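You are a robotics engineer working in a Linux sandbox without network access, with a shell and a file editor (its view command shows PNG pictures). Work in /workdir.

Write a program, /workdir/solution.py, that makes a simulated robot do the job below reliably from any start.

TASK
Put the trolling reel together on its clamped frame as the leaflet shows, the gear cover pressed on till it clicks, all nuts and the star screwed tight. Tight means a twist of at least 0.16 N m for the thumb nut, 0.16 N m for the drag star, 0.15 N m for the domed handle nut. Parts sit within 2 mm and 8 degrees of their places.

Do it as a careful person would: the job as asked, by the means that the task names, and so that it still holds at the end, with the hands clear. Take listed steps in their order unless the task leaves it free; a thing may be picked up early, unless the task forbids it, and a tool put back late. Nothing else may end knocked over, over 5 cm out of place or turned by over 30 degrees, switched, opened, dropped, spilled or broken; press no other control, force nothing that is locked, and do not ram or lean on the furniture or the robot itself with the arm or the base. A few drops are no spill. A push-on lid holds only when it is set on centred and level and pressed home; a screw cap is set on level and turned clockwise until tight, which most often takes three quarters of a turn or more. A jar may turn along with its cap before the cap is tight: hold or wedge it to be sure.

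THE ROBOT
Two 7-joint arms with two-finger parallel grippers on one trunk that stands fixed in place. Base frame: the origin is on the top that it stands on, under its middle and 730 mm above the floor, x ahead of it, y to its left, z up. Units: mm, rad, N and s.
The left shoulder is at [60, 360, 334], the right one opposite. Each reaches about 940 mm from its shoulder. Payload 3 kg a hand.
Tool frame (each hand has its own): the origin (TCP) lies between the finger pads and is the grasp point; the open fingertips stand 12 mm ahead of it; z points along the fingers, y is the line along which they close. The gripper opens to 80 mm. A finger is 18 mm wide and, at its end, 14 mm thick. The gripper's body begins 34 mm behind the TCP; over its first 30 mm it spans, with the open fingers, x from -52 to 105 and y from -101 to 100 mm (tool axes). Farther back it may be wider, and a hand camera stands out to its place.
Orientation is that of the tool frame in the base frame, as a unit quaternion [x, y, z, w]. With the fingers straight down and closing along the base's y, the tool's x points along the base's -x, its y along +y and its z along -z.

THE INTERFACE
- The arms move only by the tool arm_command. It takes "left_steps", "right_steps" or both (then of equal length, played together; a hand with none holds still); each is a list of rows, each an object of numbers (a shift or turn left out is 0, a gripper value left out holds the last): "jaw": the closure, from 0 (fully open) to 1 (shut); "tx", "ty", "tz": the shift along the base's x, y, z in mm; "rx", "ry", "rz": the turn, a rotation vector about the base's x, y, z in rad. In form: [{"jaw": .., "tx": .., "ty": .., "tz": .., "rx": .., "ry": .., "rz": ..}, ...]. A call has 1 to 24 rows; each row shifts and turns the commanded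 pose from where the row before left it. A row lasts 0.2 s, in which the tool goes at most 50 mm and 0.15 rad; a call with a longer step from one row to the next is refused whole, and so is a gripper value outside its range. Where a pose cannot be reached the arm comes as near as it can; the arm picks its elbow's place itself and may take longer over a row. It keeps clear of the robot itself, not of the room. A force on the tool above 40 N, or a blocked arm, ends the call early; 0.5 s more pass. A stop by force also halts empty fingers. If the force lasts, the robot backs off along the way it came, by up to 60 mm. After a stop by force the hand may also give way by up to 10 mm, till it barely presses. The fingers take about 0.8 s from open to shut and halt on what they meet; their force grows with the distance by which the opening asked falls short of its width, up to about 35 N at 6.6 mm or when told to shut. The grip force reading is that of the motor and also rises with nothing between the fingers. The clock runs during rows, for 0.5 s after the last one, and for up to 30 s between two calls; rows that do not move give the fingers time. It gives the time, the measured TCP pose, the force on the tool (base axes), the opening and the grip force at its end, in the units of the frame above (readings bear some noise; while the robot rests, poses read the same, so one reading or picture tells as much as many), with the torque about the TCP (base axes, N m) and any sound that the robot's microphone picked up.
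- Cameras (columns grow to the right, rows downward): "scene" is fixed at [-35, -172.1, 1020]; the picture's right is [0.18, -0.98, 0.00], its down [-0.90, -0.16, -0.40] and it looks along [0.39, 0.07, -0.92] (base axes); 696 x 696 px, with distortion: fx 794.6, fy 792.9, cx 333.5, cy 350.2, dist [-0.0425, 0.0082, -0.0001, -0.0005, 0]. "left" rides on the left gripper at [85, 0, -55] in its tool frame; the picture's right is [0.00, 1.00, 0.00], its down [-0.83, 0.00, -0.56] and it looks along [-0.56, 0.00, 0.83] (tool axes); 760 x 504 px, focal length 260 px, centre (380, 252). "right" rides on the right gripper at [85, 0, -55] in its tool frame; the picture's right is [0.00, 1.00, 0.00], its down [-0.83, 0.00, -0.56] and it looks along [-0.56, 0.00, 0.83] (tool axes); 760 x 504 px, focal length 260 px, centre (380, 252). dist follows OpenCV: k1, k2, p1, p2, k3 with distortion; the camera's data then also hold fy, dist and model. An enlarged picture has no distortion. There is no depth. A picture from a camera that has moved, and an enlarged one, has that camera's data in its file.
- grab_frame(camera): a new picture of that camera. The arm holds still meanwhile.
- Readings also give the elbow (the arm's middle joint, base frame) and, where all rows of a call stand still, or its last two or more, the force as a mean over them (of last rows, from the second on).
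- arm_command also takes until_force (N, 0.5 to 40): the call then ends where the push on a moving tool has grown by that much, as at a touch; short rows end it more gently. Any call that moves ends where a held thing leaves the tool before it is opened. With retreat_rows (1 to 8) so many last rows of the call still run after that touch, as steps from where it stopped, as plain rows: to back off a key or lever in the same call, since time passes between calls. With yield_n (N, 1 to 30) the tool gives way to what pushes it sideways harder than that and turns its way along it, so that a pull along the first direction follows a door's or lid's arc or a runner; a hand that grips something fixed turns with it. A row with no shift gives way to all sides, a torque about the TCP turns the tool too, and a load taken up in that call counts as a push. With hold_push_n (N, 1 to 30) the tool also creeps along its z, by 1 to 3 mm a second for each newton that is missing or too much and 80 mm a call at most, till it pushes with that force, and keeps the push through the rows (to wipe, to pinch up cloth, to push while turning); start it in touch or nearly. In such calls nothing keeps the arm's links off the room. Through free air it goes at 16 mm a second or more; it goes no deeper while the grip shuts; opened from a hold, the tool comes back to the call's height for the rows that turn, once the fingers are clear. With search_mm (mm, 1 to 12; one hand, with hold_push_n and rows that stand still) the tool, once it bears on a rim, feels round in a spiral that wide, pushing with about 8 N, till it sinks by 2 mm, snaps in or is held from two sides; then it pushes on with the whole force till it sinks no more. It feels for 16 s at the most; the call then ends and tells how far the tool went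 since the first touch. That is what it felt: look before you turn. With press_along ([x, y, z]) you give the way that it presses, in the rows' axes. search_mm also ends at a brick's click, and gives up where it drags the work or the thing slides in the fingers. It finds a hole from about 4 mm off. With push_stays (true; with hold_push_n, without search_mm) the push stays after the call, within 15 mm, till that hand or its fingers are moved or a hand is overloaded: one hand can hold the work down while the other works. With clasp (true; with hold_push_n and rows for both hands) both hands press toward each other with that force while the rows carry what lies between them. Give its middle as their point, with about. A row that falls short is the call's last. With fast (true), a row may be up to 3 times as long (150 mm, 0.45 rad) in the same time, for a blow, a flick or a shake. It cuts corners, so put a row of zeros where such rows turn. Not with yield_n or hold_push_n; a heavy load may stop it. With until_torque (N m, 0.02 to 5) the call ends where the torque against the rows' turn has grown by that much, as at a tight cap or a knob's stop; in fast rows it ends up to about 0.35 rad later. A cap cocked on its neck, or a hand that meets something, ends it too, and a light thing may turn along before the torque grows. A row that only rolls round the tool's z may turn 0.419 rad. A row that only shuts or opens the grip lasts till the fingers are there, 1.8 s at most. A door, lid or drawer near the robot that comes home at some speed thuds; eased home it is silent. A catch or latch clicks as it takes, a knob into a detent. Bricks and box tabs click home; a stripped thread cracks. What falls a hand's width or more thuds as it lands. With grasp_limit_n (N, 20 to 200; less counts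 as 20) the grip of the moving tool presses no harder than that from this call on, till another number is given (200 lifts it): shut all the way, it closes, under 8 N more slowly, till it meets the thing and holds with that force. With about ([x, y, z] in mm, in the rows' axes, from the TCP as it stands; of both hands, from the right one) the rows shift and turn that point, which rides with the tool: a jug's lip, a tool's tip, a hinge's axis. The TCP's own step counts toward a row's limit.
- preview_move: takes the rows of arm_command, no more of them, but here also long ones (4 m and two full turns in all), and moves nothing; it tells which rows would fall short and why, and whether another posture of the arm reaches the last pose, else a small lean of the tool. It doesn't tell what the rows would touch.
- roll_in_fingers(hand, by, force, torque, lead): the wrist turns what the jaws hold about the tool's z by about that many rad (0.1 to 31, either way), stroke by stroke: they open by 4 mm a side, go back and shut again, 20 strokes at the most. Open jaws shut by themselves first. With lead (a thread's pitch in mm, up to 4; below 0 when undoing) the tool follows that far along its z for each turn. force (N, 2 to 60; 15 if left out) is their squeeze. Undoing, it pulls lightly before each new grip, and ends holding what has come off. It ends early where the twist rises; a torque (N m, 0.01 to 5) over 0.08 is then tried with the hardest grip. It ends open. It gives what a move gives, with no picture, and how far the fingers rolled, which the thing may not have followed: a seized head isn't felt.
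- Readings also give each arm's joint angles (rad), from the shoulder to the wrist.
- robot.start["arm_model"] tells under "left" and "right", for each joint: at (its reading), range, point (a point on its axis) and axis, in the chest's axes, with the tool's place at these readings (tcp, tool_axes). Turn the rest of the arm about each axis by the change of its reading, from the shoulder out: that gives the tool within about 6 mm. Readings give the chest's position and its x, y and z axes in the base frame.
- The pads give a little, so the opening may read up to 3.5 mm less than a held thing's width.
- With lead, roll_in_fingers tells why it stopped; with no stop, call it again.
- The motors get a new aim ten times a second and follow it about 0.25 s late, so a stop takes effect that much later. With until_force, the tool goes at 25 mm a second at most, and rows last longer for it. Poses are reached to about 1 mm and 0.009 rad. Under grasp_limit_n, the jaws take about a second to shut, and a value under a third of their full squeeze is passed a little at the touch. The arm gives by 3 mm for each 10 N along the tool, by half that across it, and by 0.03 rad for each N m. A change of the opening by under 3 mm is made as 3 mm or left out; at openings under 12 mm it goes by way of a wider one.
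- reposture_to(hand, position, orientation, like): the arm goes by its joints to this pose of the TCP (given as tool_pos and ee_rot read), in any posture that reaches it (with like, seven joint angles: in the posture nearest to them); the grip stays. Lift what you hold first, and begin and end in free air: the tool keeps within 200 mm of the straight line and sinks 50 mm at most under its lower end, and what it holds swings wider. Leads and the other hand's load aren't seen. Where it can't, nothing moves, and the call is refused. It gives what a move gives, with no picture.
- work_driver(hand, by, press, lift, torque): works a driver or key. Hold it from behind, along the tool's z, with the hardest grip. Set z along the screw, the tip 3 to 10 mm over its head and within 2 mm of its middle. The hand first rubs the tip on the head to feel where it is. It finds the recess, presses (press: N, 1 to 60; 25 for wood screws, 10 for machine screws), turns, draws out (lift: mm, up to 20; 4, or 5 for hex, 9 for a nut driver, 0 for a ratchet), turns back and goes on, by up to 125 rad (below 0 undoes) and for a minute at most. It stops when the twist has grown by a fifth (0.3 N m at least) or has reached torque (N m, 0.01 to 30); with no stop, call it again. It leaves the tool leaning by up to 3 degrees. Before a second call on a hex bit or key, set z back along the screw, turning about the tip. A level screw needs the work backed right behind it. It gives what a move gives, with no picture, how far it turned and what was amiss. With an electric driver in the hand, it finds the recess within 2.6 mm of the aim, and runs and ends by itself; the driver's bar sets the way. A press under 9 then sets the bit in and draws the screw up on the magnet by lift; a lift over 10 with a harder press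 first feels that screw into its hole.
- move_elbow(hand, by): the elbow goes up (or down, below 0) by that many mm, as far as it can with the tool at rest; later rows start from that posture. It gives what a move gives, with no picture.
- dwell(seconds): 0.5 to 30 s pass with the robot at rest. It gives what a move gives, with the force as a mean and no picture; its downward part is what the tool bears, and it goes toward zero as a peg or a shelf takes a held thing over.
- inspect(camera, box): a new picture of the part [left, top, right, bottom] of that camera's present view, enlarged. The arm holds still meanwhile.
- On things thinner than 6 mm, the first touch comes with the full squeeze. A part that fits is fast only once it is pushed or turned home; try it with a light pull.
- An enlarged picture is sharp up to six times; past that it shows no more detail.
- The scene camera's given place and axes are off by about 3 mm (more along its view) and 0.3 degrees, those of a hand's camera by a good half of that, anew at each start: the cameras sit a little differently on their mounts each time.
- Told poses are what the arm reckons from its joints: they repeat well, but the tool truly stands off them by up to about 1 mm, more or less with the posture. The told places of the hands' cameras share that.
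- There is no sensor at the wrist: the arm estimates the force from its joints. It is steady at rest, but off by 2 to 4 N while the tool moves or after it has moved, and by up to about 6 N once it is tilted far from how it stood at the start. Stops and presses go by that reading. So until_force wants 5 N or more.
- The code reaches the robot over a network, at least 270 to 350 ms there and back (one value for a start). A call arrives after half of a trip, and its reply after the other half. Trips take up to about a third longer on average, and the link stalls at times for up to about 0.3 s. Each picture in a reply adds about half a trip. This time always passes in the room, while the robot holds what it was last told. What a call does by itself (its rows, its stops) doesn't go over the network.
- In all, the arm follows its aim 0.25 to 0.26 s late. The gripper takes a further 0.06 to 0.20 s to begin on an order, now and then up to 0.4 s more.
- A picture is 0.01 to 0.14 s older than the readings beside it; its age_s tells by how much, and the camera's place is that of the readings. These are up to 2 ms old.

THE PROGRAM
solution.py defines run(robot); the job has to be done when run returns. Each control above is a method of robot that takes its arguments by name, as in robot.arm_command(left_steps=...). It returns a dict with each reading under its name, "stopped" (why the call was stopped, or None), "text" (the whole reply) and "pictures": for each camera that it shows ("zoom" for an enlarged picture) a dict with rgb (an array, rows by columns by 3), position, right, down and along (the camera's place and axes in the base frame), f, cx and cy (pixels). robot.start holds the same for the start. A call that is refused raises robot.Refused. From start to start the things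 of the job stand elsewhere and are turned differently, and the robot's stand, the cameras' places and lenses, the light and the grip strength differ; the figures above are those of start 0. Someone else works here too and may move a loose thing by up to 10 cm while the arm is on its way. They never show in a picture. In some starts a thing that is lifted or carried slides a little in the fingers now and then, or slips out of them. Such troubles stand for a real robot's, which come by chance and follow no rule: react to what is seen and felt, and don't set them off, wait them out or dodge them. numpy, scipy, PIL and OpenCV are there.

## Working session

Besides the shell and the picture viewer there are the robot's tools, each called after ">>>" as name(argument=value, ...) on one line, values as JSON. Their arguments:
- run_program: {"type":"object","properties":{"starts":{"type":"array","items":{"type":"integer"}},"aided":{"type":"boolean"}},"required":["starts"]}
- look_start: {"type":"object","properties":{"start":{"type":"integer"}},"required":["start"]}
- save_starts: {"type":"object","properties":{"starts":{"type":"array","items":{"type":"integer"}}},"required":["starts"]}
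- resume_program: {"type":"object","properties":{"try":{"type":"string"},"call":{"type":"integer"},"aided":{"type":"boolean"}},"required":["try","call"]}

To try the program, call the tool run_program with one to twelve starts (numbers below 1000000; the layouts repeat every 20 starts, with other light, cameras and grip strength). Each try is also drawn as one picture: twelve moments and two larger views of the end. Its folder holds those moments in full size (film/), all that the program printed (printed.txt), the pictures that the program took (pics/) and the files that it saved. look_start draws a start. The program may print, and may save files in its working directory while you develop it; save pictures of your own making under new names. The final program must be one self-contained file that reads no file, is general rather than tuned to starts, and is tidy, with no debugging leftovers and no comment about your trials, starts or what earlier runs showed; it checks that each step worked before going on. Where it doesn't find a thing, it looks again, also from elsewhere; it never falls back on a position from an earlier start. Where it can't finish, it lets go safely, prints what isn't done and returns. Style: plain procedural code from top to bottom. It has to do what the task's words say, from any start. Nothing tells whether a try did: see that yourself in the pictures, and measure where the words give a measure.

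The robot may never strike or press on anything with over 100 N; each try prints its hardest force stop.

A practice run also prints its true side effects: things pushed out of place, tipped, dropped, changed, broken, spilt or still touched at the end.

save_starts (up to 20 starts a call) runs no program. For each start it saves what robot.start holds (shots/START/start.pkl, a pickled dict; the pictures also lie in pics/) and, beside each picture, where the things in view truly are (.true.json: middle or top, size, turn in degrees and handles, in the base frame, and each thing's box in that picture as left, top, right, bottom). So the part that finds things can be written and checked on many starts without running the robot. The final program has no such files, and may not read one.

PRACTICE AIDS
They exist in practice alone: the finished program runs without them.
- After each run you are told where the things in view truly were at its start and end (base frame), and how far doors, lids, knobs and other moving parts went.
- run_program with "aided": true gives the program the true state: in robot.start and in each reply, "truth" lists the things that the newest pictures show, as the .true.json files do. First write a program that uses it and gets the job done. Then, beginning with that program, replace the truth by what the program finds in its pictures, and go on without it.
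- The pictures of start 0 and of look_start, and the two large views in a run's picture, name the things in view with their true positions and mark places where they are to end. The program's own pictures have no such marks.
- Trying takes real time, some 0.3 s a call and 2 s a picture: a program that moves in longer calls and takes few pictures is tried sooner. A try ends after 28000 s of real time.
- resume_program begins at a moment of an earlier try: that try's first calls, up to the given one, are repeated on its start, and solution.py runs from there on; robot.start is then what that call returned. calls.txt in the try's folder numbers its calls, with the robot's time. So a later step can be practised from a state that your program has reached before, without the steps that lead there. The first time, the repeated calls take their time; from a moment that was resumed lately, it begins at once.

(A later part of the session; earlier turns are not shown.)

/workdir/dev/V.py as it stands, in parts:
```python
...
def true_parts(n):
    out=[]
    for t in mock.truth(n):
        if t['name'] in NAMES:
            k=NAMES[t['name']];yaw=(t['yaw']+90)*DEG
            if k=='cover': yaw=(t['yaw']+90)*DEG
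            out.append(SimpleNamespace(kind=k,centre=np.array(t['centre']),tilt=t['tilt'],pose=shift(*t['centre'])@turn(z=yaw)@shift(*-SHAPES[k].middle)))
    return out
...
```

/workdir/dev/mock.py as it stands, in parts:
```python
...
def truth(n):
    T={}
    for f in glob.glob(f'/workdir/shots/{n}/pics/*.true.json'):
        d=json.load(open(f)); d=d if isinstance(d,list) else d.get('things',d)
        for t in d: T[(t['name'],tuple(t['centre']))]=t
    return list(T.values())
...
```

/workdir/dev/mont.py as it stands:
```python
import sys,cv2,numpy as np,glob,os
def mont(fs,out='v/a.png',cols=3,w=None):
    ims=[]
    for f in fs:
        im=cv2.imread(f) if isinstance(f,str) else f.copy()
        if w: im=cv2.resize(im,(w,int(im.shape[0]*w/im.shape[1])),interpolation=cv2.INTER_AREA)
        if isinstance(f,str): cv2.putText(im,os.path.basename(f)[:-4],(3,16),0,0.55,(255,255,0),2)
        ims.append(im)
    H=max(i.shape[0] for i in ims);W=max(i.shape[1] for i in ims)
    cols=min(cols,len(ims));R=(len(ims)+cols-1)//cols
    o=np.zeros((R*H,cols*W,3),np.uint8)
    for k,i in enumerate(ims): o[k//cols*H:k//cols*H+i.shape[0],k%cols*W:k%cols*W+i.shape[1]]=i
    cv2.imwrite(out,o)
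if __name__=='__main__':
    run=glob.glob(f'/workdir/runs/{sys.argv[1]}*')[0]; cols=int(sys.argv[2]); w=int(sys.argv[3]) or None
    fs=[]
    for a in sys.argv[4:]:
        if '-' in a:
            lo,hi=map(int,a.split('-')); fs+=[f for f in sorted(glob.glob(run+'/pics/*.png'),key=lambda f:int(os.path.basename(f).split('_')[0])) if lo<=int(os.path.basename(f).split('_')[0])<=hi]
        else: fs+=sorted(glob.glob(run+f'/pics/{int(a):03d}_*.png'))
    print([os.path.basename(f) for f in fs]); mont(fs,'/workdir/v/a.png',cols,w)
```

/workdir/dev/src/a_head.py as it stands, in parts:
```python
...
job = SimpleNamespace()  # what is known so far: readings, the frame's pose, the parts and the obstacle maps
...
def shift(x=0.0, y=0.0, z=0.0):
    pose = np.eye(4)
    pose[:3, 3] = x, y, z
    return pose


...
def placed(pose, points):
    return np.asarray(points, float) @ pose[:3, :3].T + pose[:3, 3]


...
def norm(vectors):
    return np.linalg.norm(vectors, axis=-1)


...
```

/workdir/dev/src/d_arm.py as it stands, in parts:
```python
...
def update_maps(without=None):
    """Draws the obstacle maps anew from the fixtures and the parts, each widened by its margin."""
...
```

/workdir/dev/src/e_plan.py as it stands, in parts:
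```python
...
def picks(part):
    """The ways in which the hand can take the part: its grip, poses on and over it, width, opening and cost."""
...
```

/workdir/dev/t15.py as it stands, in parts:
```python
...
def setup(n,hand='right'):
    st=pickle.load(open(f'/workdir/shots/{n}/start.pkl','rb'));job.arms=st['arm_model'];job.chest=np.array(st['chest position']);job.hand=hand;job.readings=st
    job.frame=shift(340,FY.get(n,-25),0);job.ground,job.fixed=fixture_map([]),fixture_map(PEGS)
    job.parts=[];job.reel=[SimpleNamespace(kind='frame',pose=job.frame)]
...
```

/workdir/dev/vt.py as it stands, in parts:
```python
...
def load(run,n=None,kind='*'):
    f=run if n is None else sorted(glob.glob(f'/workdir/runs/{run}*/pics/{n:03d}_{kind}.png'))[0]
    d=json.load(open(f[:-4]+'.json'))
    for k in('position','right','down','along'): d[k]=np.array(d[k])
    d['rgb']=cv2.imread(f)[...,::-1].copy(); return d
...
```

```bash
cd /workdir; cat dev/V.py; cat dev/t15.py; cat dev/survey2.py | head -120
```

```text
"""dev helpers: loads the source pieces as one module"""
import sys,glob,json,types,cv2,numpy as np,os,time
sys.path.insert(0,'/workdir/dev')
import vt,mock
from mont import mont
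S=types.ModuleType('S')
for f in sorted(glob.glob('/workdir/dev/src/*.py')): exec(compile(open(f).read(),f,'exec'),S.__dict__)
globals().update({k:v for k,v in S.__dict__.items() if not k.startswith('__')})
np.set_printoptions(precision=2,suppress=True,linewidth=170)
job.mounts={k:np.eye(4) for k in('left','right','scene')}
NAMES={'reel pillar':'pillar','reel foot':'foot','wound reel spool':'spool','reel head plate':'head plate','small pinion':'pinion','main gear':'main gear','black drag washer':'black washer','steel washer':'steel washer','white spacer sleeve':'sleeve','reel handle':'handle','thumb nut':'thumb nut','gear cover':'cover','drag star':'star','domed handle nut':'domed nut'}
FY={3:-225,13:-225,6:-425,10:-425}
RUNS={int(d.split('start')[1]):d for d in sorted(glob.glob('/workdir/runs/01[56]_*'))}
def zooms(d):
    fs=sorted(glob.glob(d+'/pics/*_zoom.png'),key=lambda f:int(os.path.basename(f).split('_')[0]))
    out=[]
    for f in fs:
        v=view_of(vt.load(f),'right');v.name=os.path.basename(f)[:-9];out.append(v)
    return out
def true_parts(n):
    out=[]
    for t in mock.truth(n):
        if t['name'] in NAMES:
            k=NAMES[t['name']];yaw=(t['yaw']+90)*DEG
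            if k=='cover': yaw=(t['yaw']+90)*DEG
            out.append(SimpleNamespace(kind=k,centre=np.array(t['centre']),tilt=t['tilt'],pose=shift(*t['centre'])@turn(z=yaw)@shift(*-SHAPES[k].middle)))
    return out
def overlay(view,shape,pose,size=400,pad=8,others=(),gamma=.7,text='',col=(0,255,0)):
    into=inverse(eye_of(view))@pose
    u=pixels(view,placed(into,shape.skin));c=(u.min(0)+u.max(0))/2;h=np.ptp(u,axis=0).max()/2*1.15+pad
    s=size/2/h;M=np.array([[s,0,size/2-s*c[0]],[0,s,size/2-s*c[1]]])
    im=cv2.warpAffine(view.levels[0][...,::-1],M,(size,size),flags=cv2.INTER_CUBIC)
    im=(255*(im/255.)**gamma).astype(np.uint8)
    e=edges_in(view,shape,pose,others)
    for p in pixels(view,placed(into,e[:,0])):
        cv2.circle(im,tuple(np.rint((M@[*p,1])*8).astype(int)),9,col,-1,cv2.LINE_AA,3)
    cv2.putText(im,text,(2,14),0,.5,(255,255,0),1)
    return im
def calibrated(n):
    Z=zooms(RUNS[n]);job.mounts['right']=np.eye(4)
    job.frame=fit(SHAPES['frame'],shift(340,FY.get(n,-25),0),Z[9:14],[5,5,1,.003,.003,.05],(6,3,1.5,.8,.6),mount=True)
    job.ground,job.fixed=fixture_map([]),fixture_map(PEGS)
    return Z
def sees(v,p,minpx=0):
    l=placed(inverse(eye_of(v)),p);return l[2]>0 and in_picture(v,pixels(v,l),20) and v.f/l[2]>minpx
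def closeups(Z,p):
    """close-up views aimed at a true part"""
    out=[]
    for v in Z[14:]:
        l=placed(inverse(eye_of(v)),p.centre);u=pixels(v,l)
        if l[2]>0 and norm((u-v.size/2)/v.size)<.13: out.append(v)
    return out
def fit_true(p,vs,shape=None):
    s=shape or SHAPES[p.kind];q=shift(*(job.frame[:3,3]-[340,round((job.frame[1,3]+25)/200)*200-25,0]))@p.pose
    opts=[q]
    if p.kind=='pinion': opts=[q@turn(z=a*DEG) for a in(0,6.4,12.8,19.2)]
    if p.kind in('cover',): opts=[q,shift(*placed(q,s.middle))@turn(z=np.pi)@shift(*-placed(q,s.middle))@q]
    if p.kind=='star': opts=[q,q@turn(z=np.pi/6)]
    r=[fit(s,o,vs,[2,2,1,.003,.003,.05],(2,1,.5)) for o in opts]
    sc=[agreement(p.kind,o,vs,.3) for o in r]
    return r[np.argmax(sc)],max(sc)
from V import *
import pickle
def setup(n,hand='right'):
    st=pickle.load(open(f'/workdir/shots/{n}/start.pkl','rb'));job.arms=st['arm_model'];job.chest=np.array(st['chest position']);job.hand=hand;job.readings=st
    job.frame=shift(340,FY.get(n,-25),0);job.ground,job.fixed=fixture_map([]),fixture_map(PEGS)
    job.parts=[];job.reel=[SimpleNamespace(kind='frame',pose=job.frame)]
if __name__=='__main__':
  for n,hand in ((0,'right'),(3,'right'),(6,'right'),(3,'left'),(6,'left')):
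    setup(n,hand);print('layout',n,hand)
    for step in leaflet_steps():
        t=time.time();update_maps();yaws,place,tips=GRIPS[step.kind][0];out=[]
        for pitch in PITCHES[:7]:
            w=[]
            for yaw in (yaws[:1] if step.kind in ROUND else yaws):
                g=grip_pose(place,tips,yaw*DEG,pitch*DEG);wd=pinched(step.kind,g)
                if wd: w+=puts(step,g,wd)
            if w: b=min(w,key=lambda w:w.cost);out.append(f'{pitch}:{len({id(x.pose) for x in w})}/{b.short:.0f}/{b.cost:.1f}')
            if len(out)>=3: break
        a=''
        if step.thread: a=[tuple(np.round(np.array(x)/DEG).astype(int).tolist()) for x in arcs(step,step.seat)[:1]]
        print('  ',step.kind,' '.join(out),a)
        job.reel.append(SimpleNamespace(kind=step.kind,pose=shift(z=-step.thread[1] if step.thread else 0)@step.seat))

def fixtures():
    H=np.zeros(MAP_SHAPE,np.float32)
    X,Y=np.meshgrid(MAP_CORNER[0]+MAP_CELL*np.arange(MAP_SHAPE[0]),MAP_CORNER[1]+MAP_CELL*np.arange(MAP_SHAPE[1]),indexing='ij')
    x,y=X-job.frame[0,3],Y-job.frame[1,3]
    H[(x>-400)&(x<300)&(y>-360)&(y<600)]=60
    H[np.hypot(x,y)<60]=105
    for t in job.robot.start['truth']:
        if 'spool' in t['name'] or 'plate' in t['name']: H[np.hypot(X-t['centre'][0],Y-t['centre'][1])<50]=105
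    H=np.maximum(H,np.where((x>183)&(y<150)&(y>-276),np.minimum((x-183)*1.73,275),0))
    H=np.maximum(H,np.where((x>183)&(y>440),np.minimum((x-183)*1.73,275),0))
    H[(x>-15)&(y<-400)]=170
    H[(X<72)&(abs(Y)<50)]=110
    H[(X<-10)&(abs(Y)<30)]=900
    H[np.hypot(X-60,Y-360)<110]=700
    H=H.astype(np.float32)
    job.link_map=widened(H,70)
    H[np.hypot(X-60,Y+360)<75]=420
    job.maps={m:widened(H,m) for m in MARGINS}
def project(cam,P):
    d=placed(inverse(cam),P);return 259.6*d[...,:2]/d[...,2:]+[380,252]
def snap(P):
    u=project(tool()@CAMERA,P);lo,hi=u.min(0),u.max(0);c=(lo+hi)/2;s=np.maximum((hi-lo)/2,[63,42])
    lo,hi=np.maximum(c-s,0),np.minimum(c+s,[760,504])
    job.robot.inspect(camera='right',box=[int(v) for v in (*lo,*hi)])
def best(opts,opening,margin=16):
    P=np.array([o[0] for o in opts]);q,ok=postures(P)
    cost=np.array([o[1] for o in opts])+np.abs(q-reading('joint angles')).max(1)
    ok[ok]=clearance(P[ok],q[ok],opening)>=margin
    for i in np.argsort(np.where(ok,cost,99))[:4]:
        if not ok[i]: break
        try:
            t=job.readings['clock'];dq=np.abs(q[i]-reading('joint angles')).max();travel(P[i],opening)
            print('dt %.1f dq %.2f'%(job.readings['clock']-t,dq),'err',np.round(difference(P[i],tool())[0],1),'qerr %.2f'%np.abs(reading('joint angles')-q[i]).max());return P[i]
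        except Setback as e: print('setback',e,np.round(P[i][:3,3]),np.round(q[i],2))
    print('NO POSE')
def run(robot):
    import time
    job.robot=robot;job.readings=robot.start;job.arms=robot.start['arm_model'];job.chest=np.array(robot.start['chest position'])
    T=robot.start['truth']
    g=[t for t in T if t['name']=='main gear'] or [t for t in T if t['name']=='black drag washer']
    fy=g[0]['centre'][1]+(322 if g[0]['name']=='main gear' else -125)
    job.frame=shift(340,fy,0);fixtures()
    t0=time.time()
    job.hand='left';m=job.maps,job.link_map;job.maps={k:0*m[1] for k in MARGINS};job.link_map=0*m[1]
    travel(shift(300,640,400)@downward(60*DEG));job.maps,job.link_map=m
    job.hand='right'
    for ix,x in enumerate((110,300,490)):
        for y in (-250,0,250)[::1 if ix%2==0 else -1]:
            opts=[]
            for dx in (0,40,80,120,160):
              for yaw in np.arange(0,360,15)*DEG:
                for pitch in (15,25,35,45):
                    R=downward(yaw,pitch*DEG)
                    c=np.array([x,fy+y,330.]);out=unit((c-shoulder('right'))*[1,1,0]);r=norm((c-shoulder('right'))[:2])
                    c=c+dx*(out*(1 if r<450 else -1) if x>200 or r<300 else np.array([.8,-.6,0]))
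                    opts.append((shift(*(c-placed(R,CAMERA[:3,3])))@R,dx/40+abs(pitch-15)/20+.6*abs(np.sin(yaw))))
            best(opts,80)
            u=project(tool()@CAMERA,[x,fy+y,0]);u=np.clip(u,[210,140],[550,364])
            robot.inspect(camera='right',box=[int(u[0]-210),int(u[1]-140),int(u[0]+210),int(u[1]+140)])
    for z,yaws in ((240,(0,150)),(140,(150,60,-30))):
        for yaw in yaws:
            c=np.array([280,fy+360]);c=c*max(1,335/norm(c))+[60,-360];goal=shift(*c,z)@downward(yaw*DEG+np.arctan2(c[1]+360,c[0]-60))
            best([(goal,0)],80,4)
            snap(placed(job.frame,grid([-62,62],[-62,62],[30,103])))
    seen={}
    for t in T+robot.grab_frame(camera='scene')['truth']: seen[t['name'],tuple(t['centre'])]=t
    kinds=[k for k in seen if k[0].startswith(('reel ','wound','small pin','main gear','black drag','steel w','white sp','thumb','gear cover','drag star','domed'))]
    rs=np.random.RandomState(int(abs(sum(k[1][0] for k in kinds))))
    kinds=[k for k in kinds if seen[k]['tilt']>3 or rs.rand()<.55]
    while kinds:
        k=min(kinds,key=lambda k:norm(np.array(k[1])-tool()[:3,3]));kinds.remove(k);t=seen[k];c=np.array(k[1],float);top=t['foot_top_z'][1]
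        rad=max(t['size'])/2+12 if 'size' in t else 40
        opts=[]
        for yaw in np.arange(0,360,15)*DEG:
            for pitch in (0,15,30,45,55,-15,-30):
                R=downward(yaw,pitch*DEG);opts.append((shift(c[0],c[1],max(top+25,75))@R,abs(pitch)/8))
        print(k[0],end=' ');P=best(opts,60,4)
        if P is None: continue
        box=c+grid([-rad,rad],[-rad,rad],[-(top-c[2]),top-c[2]])
        snap(box)
        if best([(shift(z=dz)@P@shift(x=-55,z=-30),dz/30) for dz in (20,50,90)],60,4) is not None: snap(box)
    print('real',time.time()-t0)
```

View /workdir/start0/pics/000_scene.png

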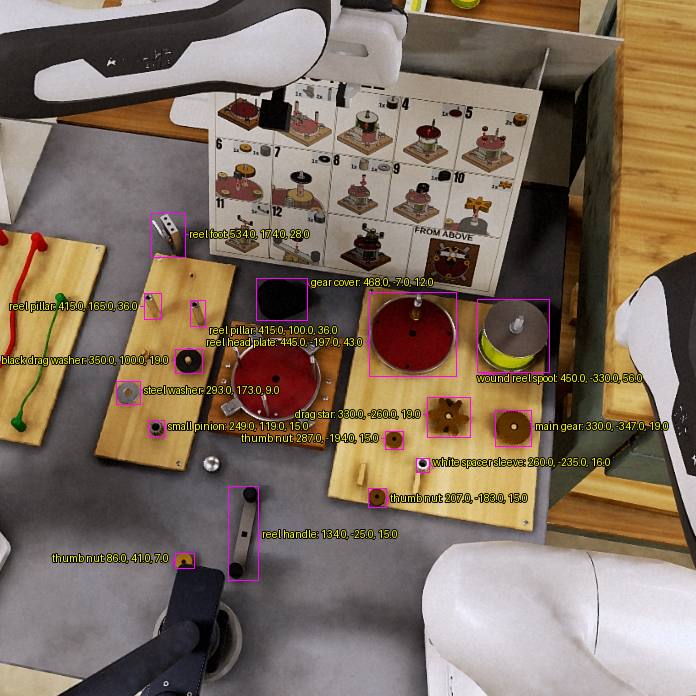

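```bash
cd /workdir && cat dev/mock.py | head -80; cat dev/t10.py; python3 - <<'E'
import sys;sys.path.insert(0,'dev')
import mock
for n in range(20):
    T=mock.truth(n);s=[]
    for t in T:
        nm=t['name'].split()[-1] if 'washer' not in t['name'] and 'domed' not in t['name'] else t['name'].split()[0]
        c=t['centre'];s.append(f"{nm[:5]}({c[0]:.0f},{c[1]:.0f})"+(f"t{t['tilt']:.0f}" if t['tilt']>3 else ''))
    if n in (3,6,10,13,1,2):print(n,' '.join(s))
E
```

```text
"""kinematic stand-in for the robot: rows are followed exactly"""
import pickle,json,numpy as np,importlib.util,sys,glob
from scipy.spatial.transform import Rotation as Rot
def module(path='/workdir/solution.py'):
    sp=importlib.util.spec_from_file_location('sol',path);m=importlib.util.module_from_spec(sp);sp.loader.exec_module(m);return m
def truth(n):
    T={}
    for f in glob.glob(f'/workdir/shots/{n}/pics/*.true.json'):
        d=json.load(open(f)); d=d if isinstance(d,list) else d.get('things',d)
        for t in d: T[(t['name'],tuple(t['centre']))]=t
    return list(T.values())
class Mock:
    class Refused(Exception): pass
    def __init__(s,n,m):
        s.start=pickle.load(open(f'/workdir/shots/{n}/start.pkl','rb'));s.start['truth']=truth(n);s.r=dict(s.start);s.m=m;s.calls=0
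    def arm_command(s,**k):
        r=s.r=dict(s.r);s.calls+=1
        for h in('left','right'):
            rows=k.get(h+'_steps')
            if not rows: continue
            assert len(rows)<=24
            p=np.array(r[h+'_tool_pos'],float);R=Rot.from_quat(r[h+'_ee_rot'])
            for w in rows:
                d=np.array([w.get(a,0) for a in('tx','ty','tz')]);v=np.array([w.get(a,0) for a in('rx','ry','rz')])
                assert np.linalg.norm(d)<=50 and np.linalg.norm(v)<=.419
                p+=d;R=Rot.from_rotvec(v)*R
                if 'jaw' in w: r[h+'_grip_width']=80*(1-w['jaw'])
            r[h+'_tool_pos']=p;r[h+'_ee_rot']=R.as_quat();r['clock']=round(r['clock']+.2*len(rows)+.8,1)
            s.m.job.readings=r;r[h+'_joint angles']=s.m.postures([s.m.tool()])[0][0]
        return r
    def reposture_to(s,hand,position,orientation,like):
        r=s.r=dict(s.r);s.calls+=1;r['clock']=round(r['clock']+1+np.abs(like-r[hand+'_joint angles']).max()/.7,1)
        r[hand+'_tool_pos']=position;r[hand+'_ee_rot']=orientation;r[hand+'_joint angles']=like;return r
    def inspect(s,**k): return {}
    def grab_frame(s,**k): return s.start
if __name__=='__main__':
    for n in sys.argv[1:]:
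        m=module();m.run(Mock(int(n),m))
from V import *
import pickle
rows=[]
for n in map(int,sys.argv[2:]):
    Z=calibrated(n);off=job.frame[:3,3]-[340,FY.get(n,-25),0]
    for p in true_parts(n):
        vs=closeups(Z,p)[:2]
        if len(vs)<2: continue
        t=time.time();q=pinned_down(p.kind,vs,p.centre+off+[3,-2,2]);t=time.time()-t
        if q is None: print(n,p.kind,'NONE');continue
        e=placed(q.pose,SHAPES[q.kind].middle)-p.centre-off;tl=np.arccos(abs(q.pose[2,2]))/DEG
        riv={}
        if p.kind in('pinion','sleeve','thumb nut','domed nut'):
            for k in('pinion','sleeve','thumb nut','domed nut'):
                if k!=p.kind: r=pinned_down(k,vs,p.centre+off);riv[k]=r.score if r else 0
        rows.append(dict(n=n,kind=p.kind,e=e,tl=tl,tt=p.tilt,s=q.score,t=t,riv=riv,pose=q.pose,c=p.centre))
pickle.dump(rows,open(f'/tmp/cl{sys.argv[1]}.pkl','wb'))
1 pilla(415,100) pilla(415,165) foot(482,148) spool(450,-330) plate(440,-186) pinio(489,227) gear(330,-347) black(350,100) steel(374,161) sleev(275,-269) handl(239,-47) nut(256,151) nut(207,240) nut(170,59) cover(119,-97) star(330,-260)
2 pilla(415,100) pilla(415,165) foot(213,118) spool(450,-330) plate(448,-185) pinio(456,24) gear(330,-347) black(350,100) steel(283,106) sleev(248,-313) handl(281,-203)t87 nut(454,-45) nut(179,-107) nut(493,-89) cover(334,-171) star(330,-260)
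3 pilla(415,-100) pilla(415,-35) foot(446,-204) spool(426,-558) plate(446,-383) pinio(150,-213) gear(330,-547) black(350,-100) steel(278,-33) sleev(205,-551) handl(225,-484) nut(442,29) nut(512,-13) nut(129,-74) cover(222,-196) star(330,-460)
6 pilla(415,-300) pilla(415,-235) foot(196,-369) spool(450,-730) plate(444,-564) pinio(233,-492) gear(330,-747) black(350,-300) steel(262,-238) sleev(149,-638) handl(232,-769) nut(238,-299) nut(459,-259) nut(496,-166) cover(107,-528) star(330,-660)
10 pilla(415,-300) pilla(415,-235) foot(480,-459) spool(450,-730) plate(449,-595) pinio(266,-211) gear(330,-747) black(350,-300) steel(287,-260) sleev(269,-692) handl(282,-600)t87 nut(130,-482) nut(176,-448) cover(98,-645) star(331,-659) domed(234,-745)
13 pilla(415,-100) pilla(415,-35) foot(140,-41) spool(223,-393) plate(445,-393) pinio(200,-283) gear(330,-547) black(350,-100) steel(268,-88) sleev(414,-548) handl(188,-483)t7 nut(483,-162) nut(558,0) nut(502,26) cover(334,-350) star(330,-460)
```

```bash
cd /workdir/dev && ls /tmp/cl*.pkl; cat > t16.py <<'E'
from t15 import *
import pickle
fits=[r for f in glob.glob('/tmp/cl?.pkl') for r in pickle.load(open(f,'rb'))]
def parts_of(n):
    P=true_parts(n)
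    for p in P:
        if p.tilt>3 or p.kind in('cover','star'):
            r=[r for r in fits if r['n']==n and r['kind']==p.kind and norm(r['c']-p.centre)<2]
            if r:
                q=r[0]['pose'];p.pose=shift(*(p.centre-placed(q,SHAPES[p.kind].middle)))@q
    return P
if __name__=='__main__':
  for n in map(int,sys.argv[1:]):
    out=[]
    for hand in('right','left'):
        setup(n,hand);job.parts=parts_of(n);res=[]
        for p in job.parts:
            t=time.time();update_maps(p);w=picks(p);t=time.time()-t
            res.append(f"{w[0].pitch}/{w[0].cost:.0f}/{len(w)}" if w else '-')
        out.append(res)
    print(n,' '.join(f"{p.kind.split()[0][:5]}({p.centre[0]:.0f},{p.centre[1]:.0f}){'T' if p.tilt>3 else ''}:{a}|{b}" for p,a,b in zip(job.parts,*out) if not a.startswith('0/') or (n in(3,13) and not b.startswith('0/'))),'t%.1f'%t,flush=True)
E
export OMP_NUM_THREADS=1; (timeout 550 python3 t16.py 0 1 2 3 4 5 6 7 8 9 > /tmp/a.txt 2>&1 &  timeout 550 python3 t16.py 10 11 12 13 14 15 16 17 18 19 > /tmp/b.txt 2>&1; wait); cat /tmp/a.txt /tmp/b.txt
```

```text
/tmp/cla.pkl
/tmp/clb.pkl
0 main(330,-347):-|0/2/46 sleev(260,-235):30/5/40|0/2/239 handl(134,-25):-10/4/4|-10/4/4 thumb(207,-183):30/5/39|0/2/220 thumb(287,-194):10/3/100|0/2/252 thumb(86,41):58/11/8|58/11/2 cover(468,-7):-|- star(330,-260):10/3/20|0/2/46 t0.5
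1 main(330,-347):-|0/2/46 sleev(275,-269):30/5/25|0/2/200 handl(239,-47):-|- cover(119,-97):30/6/4|0/2/20 star(330,-260):20/4/21|0/2/46 t0.4
2 pinio(456,24):10/3/32|10/3/24 main(330,-347):-|0/2/44 sleev(248,-313):45/8/10|0/2/218 handl(281,-203)T:-|- thumb(179,-107):10/3/74|0/2/155 thumb(493,-89):30/8/1|-10/4/2 cover(334,-171):-|30/7/2 star(330,-260):20/4/2|0/2/32 t0.4
3 spool(426,-558):0/2/44|- head(446,-383):0/2/106|-20/4/36 pinio(150,-213):45/11/6|0/2/96 main(330,-547):-|- black(350,-100):10/3/38|0/2/44 steel(278,-33):10/3/170|0/2/218 sleev(205,-551):30/5/60|- handl(225,-484):-|- thumb(129,-74):10/3/54|0/2/112 cover(222,-196):-|0/2/8 star(330,-460):20/4/10|45/8/4 t0.3
4 main(330,-347):-|0/2/46 sleev(343,-202):10/3/108|0/2/202 handl(230,4):-|- thumb(240,-107):10/3/25|0/2/78 thumb(110,-37):-20/5/20|-20/5/34 cover(325,-142):-|- star(330,-260):20/4/18|0/2/46 t0.5
5 pinio(187,-76):10/3/56|0/2/109 main(330,-347):45/8/4|0/2/56 sleev(100,-58):-10/5/18|-10/5/40 thumb(195,-35):10/4/35|0/2/76 cover(185,-199)T:45/8/4|0/2/12 star(330,-260):10/3/28|0/2/68 t0.7
6 foot(196,-369):-|0/2/6 pinio(233,-492):45/13/2|- black(350,-300):10/3/22|0/2/56 steel(262,-238):30/6/34|0/2/262 sleev(149,-638):10/3/162|- thumb(238,-299):45/8/14|0/2/144 cover(107,-528):58/9/2|- t0.2
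7 main(330,-347):-|0/2/46 sleev(99,-194):45/9/4|0/2/64 handl(162,-115):20/6/4|0/2/14 thumb(137,30):10/5/18|10/4/8 cover(309,-134):20/7/6|20/7/6 star(330,-260):10/3/20|0/2/46 t0.4
8 main(330,-347):-|0/2/46 sleev(116,-65):-10/4/26|0/2/56 handl(218,-140):-|20/5/2 thumb(114,-196):-|0/2/66 thumb(220,4):10/3/44|10/3/22 cover(332,-165):-|30/7/4 star(330,-260):10/3/20|0/2/46 t0.5
9 main(330,-347):-|0/2/46 sleev(319,-190):10/3/120|0/2/204 handl(228,-157):20/4/4|0/2/20 thumb(379,251)T:-|- thumb(492,11):-10/7/6|-10/7/2 thumb(118,-127):30/6/10|0/2/168 cover(162,-46):10/3/8|0/2/16 star(330,-260):10/3/20|0/2/44 t0.6
10 pinio(266,-211):20/4/56|0/2/258 black(350,-300):10/3/22|0/2/56 steel(287,-260):20/5/34|0/2/224 sleev(269,-692):10/3/180|- handl(282,-600)T:-|- thumb(130,-482):58/10/8|- thumb(176,-448):58/13/2|- cover(98,-645):10/3/16|- t0.5
11 foot(484,237)T:-|- main(330,-347):45/8/2|0/2/50 sleev(221,-8):10/3/38|10/3/20 handl(152,-107):20/4/4|0/2/16 cover(108,-27):-20/5/8|-20/5/8 star(330,-260):20/4/22|0/2/44 t0.5
12 main(330,-347):45/9/4|0/2/46 sleev(344,-148):10/3/46|0/2/108 handl(153,-106):-|0/2/12 thumb(371,228):10/8/3|10/8/1 thumb(562,178):-10/3/8|-10/3/30 cover(54,-169):-|-10/4/10 star(330,-260):10/3/14|0/2/36 t0.4
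13 foot(140,-41):-10/3/22|0/3/22 spool(223,-393):45/7/38|0/2/110 head(445,-393):0/2/106|-20/4/32 pinio(200,-283):-|0/3/10 main(330,-547):10/3/38|- black(350,-100):10/3/38|0/2/44 steel(268,-88):10/3/142|0/2/180 sleev(414,-548):30/6/10|- handl(188,-483)T:-|- cover(334,-350):-|- star(330,-460):20/4/14|- t0.3
14 main(330,-347):-|0/2/46 black(350,100):10/4/36|10/4/16 sleev(118,-217):45/7/10|0/2/52 handl(153,-83):10/3/10|0/3/12 thumb(275,-224):20/4/48|0/2/236 cover(312,-147):10/7/4|0/2/20 star(330,-260):10/3/20|0/2/44 t0.5
15 foot(236,-105):20/4/20|0/2/34 main(330,-347):-|0/2/44 sleev(242,-331):45/9/12|0/2/192 handl(311,-198):10/3/10|0/2/22 thumb(260,-151):10/4/33|0/2/83 thumb(274,75):10/4/41|10/3/3 thumb(98,38):-20/9/10|-20/9/2 cover(176,-8):20/6/2|10/5/4 star(330,-260):20/4/16|0/2/44 t0.5
16 main(330,-347):-|0/2/44 black(350,100):10/4/24|10/4/14 sleev(348,-115)T:-30/7/6|-30/8/10 handl(219,-246):-|- cover(167,13):20/4/6|- star(330,-260):20/4/10|0/2/42 domed(216,-95):10/3/40|0/2/132 t1.1
17 pinio(599,161):-|-20/5/14 main(330,-347):20/4/30|0/2/108 sleev(264,-293):30/5/30|0/2/254 thumb(165,-51):10/3/70|0/2/120 thumb(305,-180):10/3/100|0/2/222 cover(71,-202):-|- star(330,-260):10/3/30|0/2/70 t0.5
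18 pinio(97,36):58/10/14|58/10/6 main(330,-347):58/13/2|0/3/30 sleev(202,-197):30/6/16|0/2/246 handl(220,-107)T:30/7/4|20/5/8 thumb(205,-4):10/3/52|10/3/34 thumb(479,21):10/4/22|10/4/14 star(330,-260):30/5/8|0/2/24 t0.4
19 spool(237,-114)T:20/4/120|0/2/336 main(330,-347):20/4/32|0/2/112 sleev(176,-288)T:-|-45/9/2 handl(137,-193):-|10/3/4 thumb(469,121):10/7/4|10/7/4 cover(121,-55):-|- star(330,-260):10/3/30|0/2/68 t0.5
```

```bash
cd /workdir && cat dev/lib1.py | head -70; sed -n 1,80p dev/e8.py; ls runs; grep -n -i "stroke\|tq" runs/010_start1/printed.txt | tail -32 | cut -c1-170
```

```text
def note(r):
    keys=('clock','left_','right_','chest','left joints','right joints')
    return ' | '.join(l for l in r['text'].split('\n') if not l.startswith(keys+('stops so far',))).replace('the commanded pose','~').replace('the force on the tool changed by as much as was asked','UF').split('; ~')[0]
def st(h,tag):
    r=S['r'];p,R=pose(h)
    print(f"{tag}: t{r['clock']} p{p} yaw{np.degrees(np.arctan2(-R[1,0],-R[0,0])):.1f} F{r[h+'_ft_force']} T{r[h+'_torque']} w{r[h+'_grip_width']} g{r[h+'_grip_force']} {note(r)}")
def jaw(h,w,**k):
    return cmd(h,[dict(jaw=1-w/80)],**k)
def settle(h,p,R,tol=.3):
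    for i in range(4):
        p0,R0=pose(h);e=np.array(p)-p0;rv=Rot.from_matrix(R@R0.T).as_rotvec()
        if np.linalg.norm(e[:2])<tol and np.linalg.norm(rv)<.005: break
        cmd(h,rows(e,rv))
def fly(h,p,R,z=200):
    p0,R0=pose(h)
    if p0[2]<z-5: goto(h,[p0[0],p0[1],z])
    goto(h,[p[0],p[1],z],R);goto(h,p,R)
def pick(h,p,yaw,w,z=200):
    R=down(yaw);jaw(h,w);fly(h,[p[0],p[1],p[2]+25],R,z);settle(h,[p[0],p[1],p[2]+25],R);goto(h,p,R,until_force=8)
    jaw(h,0);st(h,'grip');return pose(h)[0]
def push(h,N=12,s=3,n=3):
    k=dict(search_mm=s) if s else {}
    r=cmd(h,[dict(tz=0)]*n,hold_push_n=N,**k);st(h,'push');return r
def put(h,xy,yaw,z0,z1,w,z=200,N=12,rel=True):
    R=down(yaw);fly(h,[xy[0],xy[1],z0+3],R,z);settle(h,[xy[0],xy[1],z0+3],R);st(h,'over')
    r=cmd(h,rows(np.array([0,0,z1-z0-5]),np.zeros(3),10),until_force=8);st(h,'down')
    if pose(h)[0][2]>z1+1.5:
        push(h,N)
    if rel:
        jaw(h,w);cmd(h,rows(np.array([0,0,z-pose(h)[0][2]]),np.zeros(3)))
C=np.array([340,-25.])
RODS=[C+51*np.array([np.cos(a),np.sin(a)]) for a in np.radians([180,80,-80])]
def truth(names):
    r=S['robot'].grab_frame(camera='right')
    for t in r.get('truth',[]):
        if any(n in t['name'] for n in names) and np.hypot(*(np.array(t['centre'][:2])-C))<70: print('   T',t['name'],t['centre'],t['yaw'],t['tilt'],t['foot_top_z'])
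def turn(h,deg,dz=0,step=.4,**k):
    n=int(np.ceil(abs(np.radians(deg))/step));return cmd(h,[dict(rz=np.radians(deg)/n,tz=dz/n)]*n,**k)
def yawof(h):
    R=pose(h)[1];return np.degrees(np.arctan2(-R[1,0],-R[0,0]))
def up(h,z): cmd(h,rows(np.array([0,0,z-pose(h)[0][2]]),np.zeros(3)))
def J(h): print('   q',S['r'][h+'_joint angles'],S['r'][h+'_elbow'])
def fix(h,p,yaw):
    settle(h,p,down(yaw),.5)
def run(robot):
    init(robot)
    h='right';SH=C+[30,0]
    t0=time.time()
    jaw(h,62);turn(h,120);z=147.
    for i in range(12):
        fix(h,[*SH,z],210);jaw(h,0);st(h,'grip')
        r=turn(h,-240,-0.67,until_torque=.5);st(h,'turned %d'%i);truth(['star'])
        if r['stopped']: break
        z-=.67
        jaw(h,62);turn(h,240)
    for T in (.3,.5):
        r=turn(h,-20,0,step=.05,until_torque=T);st(h,'more %g'%T);truth(['star'])
    jaw(h,62);up(h,215)
    print('real',time.time()-t0)
002_start0
003_start0
004_start16
005_start1
006_start1
007_start1
008_start1
009_start1
010_start1
011_start1
012_start1
013_start1
014_start1
015_start1
015_start17
015_start3
015_start6
016_start10
016_start11
016_start12
016_start13
016_start16
016_start17
016_start18
016_start19
016_start2
016_start5
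016_start6
016_start9
1:stroke0 t0 0.02: t201.7 p[288.6 -25.2 113.2] yaw-58.0 F[-2.2, -0.7, 3.9] T[-0.1, -0.34, -0.09] w20.6 g38.7 
2:stroke1 t0 -0.1: t207.2 p[288.7 -24.4 112. ] yaw-58.0 F[-3.7, 0.6, 0.6] T[-0.21, -0.23, -0.19] w20.9 g39.0 
3:stroke2 t0 0.19: t212.5 p[288.8 -24.7 112.5] yaw-57.9 F[-5.0, 1.1, 0.0] T[-0.2, -0.1, -0.09] w20.6 g38.5 
4:stroke3 t0 0.03: t217.7 p[288.4 -24.5 112.9] yaw-57.6 F[-5.8, -0.4, 3.6] T[-0.1, -0.28, 0.0] w20.6 g39.2 
5:stroke4 t0 0.03: t223.2 p[288.6 -24.7 112.8] yaw-58.2 F[-4.9, 3.6, 2.4] T[-0.2, -0.18, -0.11] w21.1 g38.9 
6:stroke5 t0 0.08: t229.0 p[288.3 -24.6 111.3] yaw-58.2 F[-4.0, 4.5, 0.2] T[-0.18, -0.32, -0.03] w21.1 g39.3 
7:stroke6 t0 0.19: t234.6 p[288.5 -24.6 113. ] yaw-57.5 F[-6.0, 3.6, -0.6] T[0.14, -0.21, -0.09] w21.1 g39.0 
8:stroke7 t0 -0.12: t240.2 p[288.7 -25.2 112.7] yaw-58.2 F[-6.3, 4.6, -0.3] T[-0.25, -0.17, -0.18] w20.6 g38.6 
9:stroke8 t0 -0.04: t245.9 p[288.5 -24.9 112.4] yaw-58.2 F[-7.3, 4.5, 0.0] T[-0.17, -0.27, -0.05] w20.6 g39.3 
10:stroke9 t0 -0.07: t251.6 p[289.  -25.4 112.9] yaw-57.8 F[-6.5, 2.6, 1.3] T[-0.01, 0.05, 0.05] w20.6 g39.0 
11:stroke10 t0 -0.01: t257.2 p[288.9 -25.5 112. ] yaw-58.4 F[-7.5, 2.5, 1.1] T[-0.24, -0.36, 0.11] w20.6 g38.8 
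12:stroke11 t0 -0.14: t263.1 p[289.  -25.2 112.7] yaw-57.8 F[-6.8, 1.8, -0.1] T[-0.24, -0.34, 0.0] w20.6 g39.1 
13:stroke12 t0 -0.15: t268.7 p[289.1 -25.6 112.3] yaw-58.3 F[-4.8, -1.2, 0.8] T[-0.43, -0.23, -0.12] w20.9 g38.6 
14:stroke13 t0 -0.18: t274.4 p[289.4 -26.1 113. ] yaw-58.2 F[-1.6, -6.1, 5.4] T[-0.41, -0.19, -0.07] w21.1 g39.4 
15:stroke14 t0 0.0: t279.9 p[289.6 -26.7 112.7] yaw-58.3 F[0.2, -13.5, 5.4] T[-0.17, -0.29, -0.06] w21.1 g39.3 
16:stroke15 t0 0.22: t285.7 p[290.  -26.8 112.1] yaw-57.8 F[3.2, -20.9, 4.1] T[-0.27, -0.41, -0.12] w20.6 g38.7 
17:stroke16 t0 -0.01: t291.7 p[287.5 -23.1 111.5] yaw-57.9 F[-0.4, -11.0, 0.7] T[-0.07, -0.42, 0.0] w21.1 g17.6 
19:stroke17 t0 0.1: t298.2 p[288.6 -25.  113. ] yaw-57.8 F[0.5, -9.7, 1.6] T[-0.51, -0.17, 0.07] w21.1 g17.8 
21:stroke18 t0 0.06: t304.4 p[288.4 -24.4 112.7] yaw-58.0 F[-2.9, -10.1, 2.7] T[-0.22, -0.32, 0.03] w21.1 g18.6 
23:stroke19 t0 0.05: t310.8 p[288.  -23.5 111.7] yaw-58.0 F[-4.2, -5.8, 0.9] T[-0.22, -0.2, -0.18] w21.1 g18.9 
25:stroke20 t0 -0.05: t317.3 p[288.4 -24.2 114.1] yaw-58.3 F[-4.2, -6.5, 4.3] T[-0.22, -0.18, 0.09] w20.9 g18.3 
27:stroke21 t0 0.02: t324.0 p[288.9 -25.6 111. ] yaw-58.2 F[-5.7, -4.4, -0.3] T[-0.32, -0.38, 0.05] w21.1 g18.0 
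```

```bash
cd /workdir && sed -n 18,60p runs/010_start1/printed.txt | cut -c1-200; echo; grep -v "^   T" runs/014_start1/printed.txt | cut -c1-220 | tail -16; python3 - <<'E'
import pickle,numpy as np
for n in range(20):
    s=pickle.load(open(f'/workdir/shots/{n}/start.pkl','rb'))
    print(n,s['left_tool_pos'],s['right_tool_pos'],np.round(s['pictures']['scene']['position']),np.round(s['pictures']['scene']['along'],2)) if n in(0,1,2,3,6,10,13,16) else 0
print(s['arm_model']['right']['range'],s['arm_model']['left']['range'], s['pictures']['scene'].keys())
E
```

```text
   T thumb nut [289.0, -25.0, 102.0] -163.0 0 [95.0, 109.0]
stroke17 t0 0.1: t298.2 p[288.6 -25.  113. ] yaw-57.8 F[0.5, -9.7, 1.6] T[-0.51, -0.17, 0.07] w21.1 g17.8 
   T thumb nut [289.0, -25.0, 101.0] 77.0 0 [94.0, 108.0]
stroke18 t0 0.06: t304.4 p[288.4 -24.4 112.7] yaw-58.0 F[-2.9, -10.1, 2.7] T[-0.22, -0.32, 0.03] w21.1 g18.6 
   T thumb nut [289.0, -25.0, 101.0] -43.0 0 [94.0, 108.0]
stroke19 t0 0.05: t310.8 p[288.  -23.5 111.7] yaw-58.0 F[-4.2, -5.8, 0.9] T[-0.22, -0.2, -0.18] w21.1 g18.9 
   T thumb nut [289.0, -25.0, 101.0] -76.0 0 [94.0, 108.0]
stroke20 t0 -0.05: t317.3 p[288.4 -24.2 114.1] yaw-58.3 F[-4.2, -6.5, 4.3] T[-0.22, -0.18, 0.09] w20.9 g18.3 
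   T thumb nut [289.0, -25.0, 101.0] -77.0 0 [94.0, 108.0]
stroke21 t0 0.02: t324.0 p[288.9 -25.6 111. ] yaw-58.2 F[-5.7, -4.4, -0.3] T[-0.32, -0.38, 0.05] w21.1 g18.0 
   T thumb nut [289.0, -25.0, 101.0] -77.0 0 [94.0, 108.0]
regrip: t328.6 p[289.7 -22.2 113.4] yaw58.4 F[-3.3, 1.7, 0.9] T[-0.08, -0.32, 0.01] w20.9 g19.1 
more: t329.7 p[289.9 -22.1 113.4] yaw56.6 F[0.2, 4.2, -0.9] T[-0.14, -0.3, 0.1] w20.9 g18.8 
more: t330.7 p[289.9 -22.2 113.4] yaw54.5 F[0.0, 0.6, -1.0] T[-0.12, -0.32, 0.31] w20.9 g18.9 
more: t331.7 p[290.  -22.3 113.4] yaw52.6 F[0.9, 0.3, -0.9] T[-0.11, -0.24, 0.26] w21.1 g19.8 
more: t332.7 p[290.1 -22.3 113.4] yaw50.7 F[0.7, -0.1, -0.7] T[-0.19, -0.07, 0.16] w21.1 g19.5 
more: t333.7 p[290.2 -22.3 113.4] yaw48.7 F[0.2, 0.5, -1.0] T[-0.12, 0.02, 0.24] w21.1 g20.1 
more: t334.6 p[290.4 -22.5 113.4] yaw46.8 F[-0.2, 1.0, -1.4] T[-0.17, -0.12, 0.27] w21.1 g20.2 
   T thumb nut [289.0, -25.0, 101.0] -77.0 0 [94.0, 108.0]
regrip: t338.4 p[288.7 -24.6 113.3] yaw57.6 F[-2.5, 1.7, -0.1] T[-0.08, -0.17, -0.04] w20.6 g39.2 
hard: t339.4 p[288.5 -24.8 113.3] yaw55.9 F[-1.7, 2.8, 0.0] T[-0.05, -0.3, 0.09] w20.6 g38.8 
hard: t340.4 p[288.5 -24.8 113.3] yaw54.3 F[-3.9, 1.3, 0.2] T[0.05, -0.06, 0.24] w20.6 g38.9 
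hard: t341.4 p[288.6 -24.7 113.3] yaw52.4 F[-4.3, 0.7, 0.4] T[0.05, -0.07, 0.26] w20.6 g38.8 
hard: t342.4 p[288.6 -24.7 113.2] yaw50.2 F[-0.6, 0.0, 0.4] T[0.03, 0.04, 0.24] w20.6 g39.4 
hard: t343.4 p[288.5 -24.8 113.2] yaw48.3 F[-0.3, -0.2, 0.6] T[-0.14, -0.05, 0.49] w20.6 g38.9 
hard: t344.3 p[288.6 -24.7 113.2] yaw46.1 F[-0.5, 0.0, 0.5] T[-0.05, -0.08, 0.55] w20.6 g38.9 
hard: t345.3 p[288.6 -24.7 113.2] yaw44.2 F[-0.8, 0.7, 0.7] T[-0.2, -0.24, 0.32] w20.6 g38.8 
hard: t346.3 p[288.6 -24.7 113.2] yaw42.2 F[-0.9, -0.5, 0.9] T[-0.17, -0.26, 0.18] w20.9 g38.6 
   T thumb nut [289.0, -25.0, 101.0] -86.0 0 [94.0, 108.0]
hard: t348.1 p[288.6 -24.8 113.2] yaw-17.9 F[-1.2, -0.8, 1.9] T[-0.08, -0.23, 0.31] w20.6 g38.4 
   T thumb nut [289.0, -25.0, 101.0] -88.0 0 [94.0, 108.0]

turned 3: t637.6 p[369.6 -23.8 144. ] yaw-30.1 F[-4.5, 4.9, 0.2] T[-0.36, -0.26, -0.24] w44.2 g37.9 
grip: t648.4 p[369.6 -24.7 144.7] yaw-150.3 F[0.4, 1.8, 0.0] T[-0.51, -0.18, -0.01] w44.4 g38.8 
turned 4: t651.5 p[369.6 -24.6 143.5] yaw-30.1 F[-0.6, 0.7, -1.0] T[-0.33, -0.28, 0.17] w44.2 g38.5 
grip: t659.7 p[369.6 -24.8 143.5] yaw-149.7 F[-0.5, 0.5, -0.3] T[-0.11, -0.08, -0.1] w44.4 g37.6 
turned 5: t663.5 p[369.5 -24.5 142.4] yaw-29.8 F[-0.1, 1.0, 0.2] T[-0.23, -0.02, 0.05] w44.2 g37.7 
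grip: t674.1 p[369.6 -24.7 142.7] yaw-150.2 F[-3.7, -0.6, 1.6] T[-0.12, -0.28, -0.04] w44.4 g37.8 
turned 6: t677.0 p[369.8 -24.6 141.8] yaw-30.3 F[-5.6, 0.2, -1.1] T[0.12, -0.13, 0.14] w44.2 g37.7 
grip: t688.0 p[369.7 -24.7 142.5] yaw-150.2 F[-4.8, -0.5, 0.6] T[-0.01, -0.5, 0.01] w44.4 g38.9 
turned 7: t691.0 p[369.6 -24.6 141.4] yaw-30.7 F[-6.6, 0.2, 0.1] T[0.15, -0.41, -0.09] w44.2 g38.3 
grip: t700.5 p[369.6 -24.8 141.2] yaw-149.9 F[-1.2, 0.3, -0.3] T[-0.05, -0.45, -0.02] w44.4 g38.5 
turned 8: t703.4 p[369.5 -24.7 140.3] yaw-29.8 F[0.3, 1.0, 0.7] T[-0.07, -0.29, 0.11] w44.2 g38.3 
grip: t711.9 p[369.7 -24.6 140.8] yaw-150.1 F[-1.7, -0.2, 0.2] T[0.01, -0.23, -0.01] w44.4 g38.3 
turned 9: t712.9 p[369.7 -24.6 140.8] yaw-150.3 F[-0.9, 0.2, -0.2] T[0.01, -0.37, 0.42] w44.4 g38.8 stopped in row 2 (right hand): the torque grew by the amount asked
more 0.3: t714.4 p[369.7 -24.6 140.8] yaw-150.5 F[-0.5, 0.2, 0.4] T[-0.06, -0.3, 0.28] w44.2 g37.9 stopped in row 2 (right hand): the torque grew by the amount asked
more 0.5: t716.0 p[369.7 -24.6 140.9] yaw-150.5 F[-0.5, 1.2, 0.4] T[-0.12, -0.3, 0.22] w44.2 g37.3 stopped in row 2 (right hand): the torque grew by the amount asked
real 376.37774872779846
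0 [520.3, -37.5, 390.7] [323.9, -474.5, 312.2] [ -35. -172. 1020.] [ 0.39  0.07 -0.92]
1 [483.2, 40.4, 381.2] [521.5, -463.6, 331.8] [ -76.  -32. 1070.] [ 0.35 -0.04 -0.94]
2 [534.0, -13.6, 388.5] [389.1, -547.5, 294.0] [  79. -195. 1069.] [ 0.17  0.07 -0.98]
3 [484.9, -5.3, 349.0] [357.8, -454.6, 294.4] [  89.    9. 1018.] [ 0.25 -0.26 -0.93]
6 [563.7, -59.2, 324.9] [68.7, -779.5, 325.0] [ 55. 123. 974.] [ 0.17 -0.6  -0.78]
10 [484.9, -7.5, 294.1] [334.8, -446.9, 365.4] [ -262. -1416.   837.] [ 0.38  0.76 -0.53]
13 [485.1, -11.4, 314.8] [330.5, -450.0, 359.3] [  74. -286. 1066.] [ 0.26  0.   -0.96]
16 [557.6, 49.2, 332.0] [384.0, -431.9, 392.5] [  38. -859.  412.] [ 0.42  0.86 -0.3 ]
[[-2.86234, 2.86234], [-1.72788, 1.72788], [-2.86234, 2.86234], [0.10472, 3.03687], [-2.86234, 2.86234], [-0.57596, 3.12414], [-3.64774, 2.07694]] [[-2.86234, 2.86234], [-1.72788, 1.72788], [-2.86234, 2.86234], [0.10472, 3.03687], [-2.86234, 2.86234], [-0.57596, 3.12414], [-3.64774, 2.07694]] dict_keys(['position', 'right', 'down', 'along', 'f', 'cx', 'cy', 'fy', 'dist', 'model', 'age_s', 'rgb'])
```

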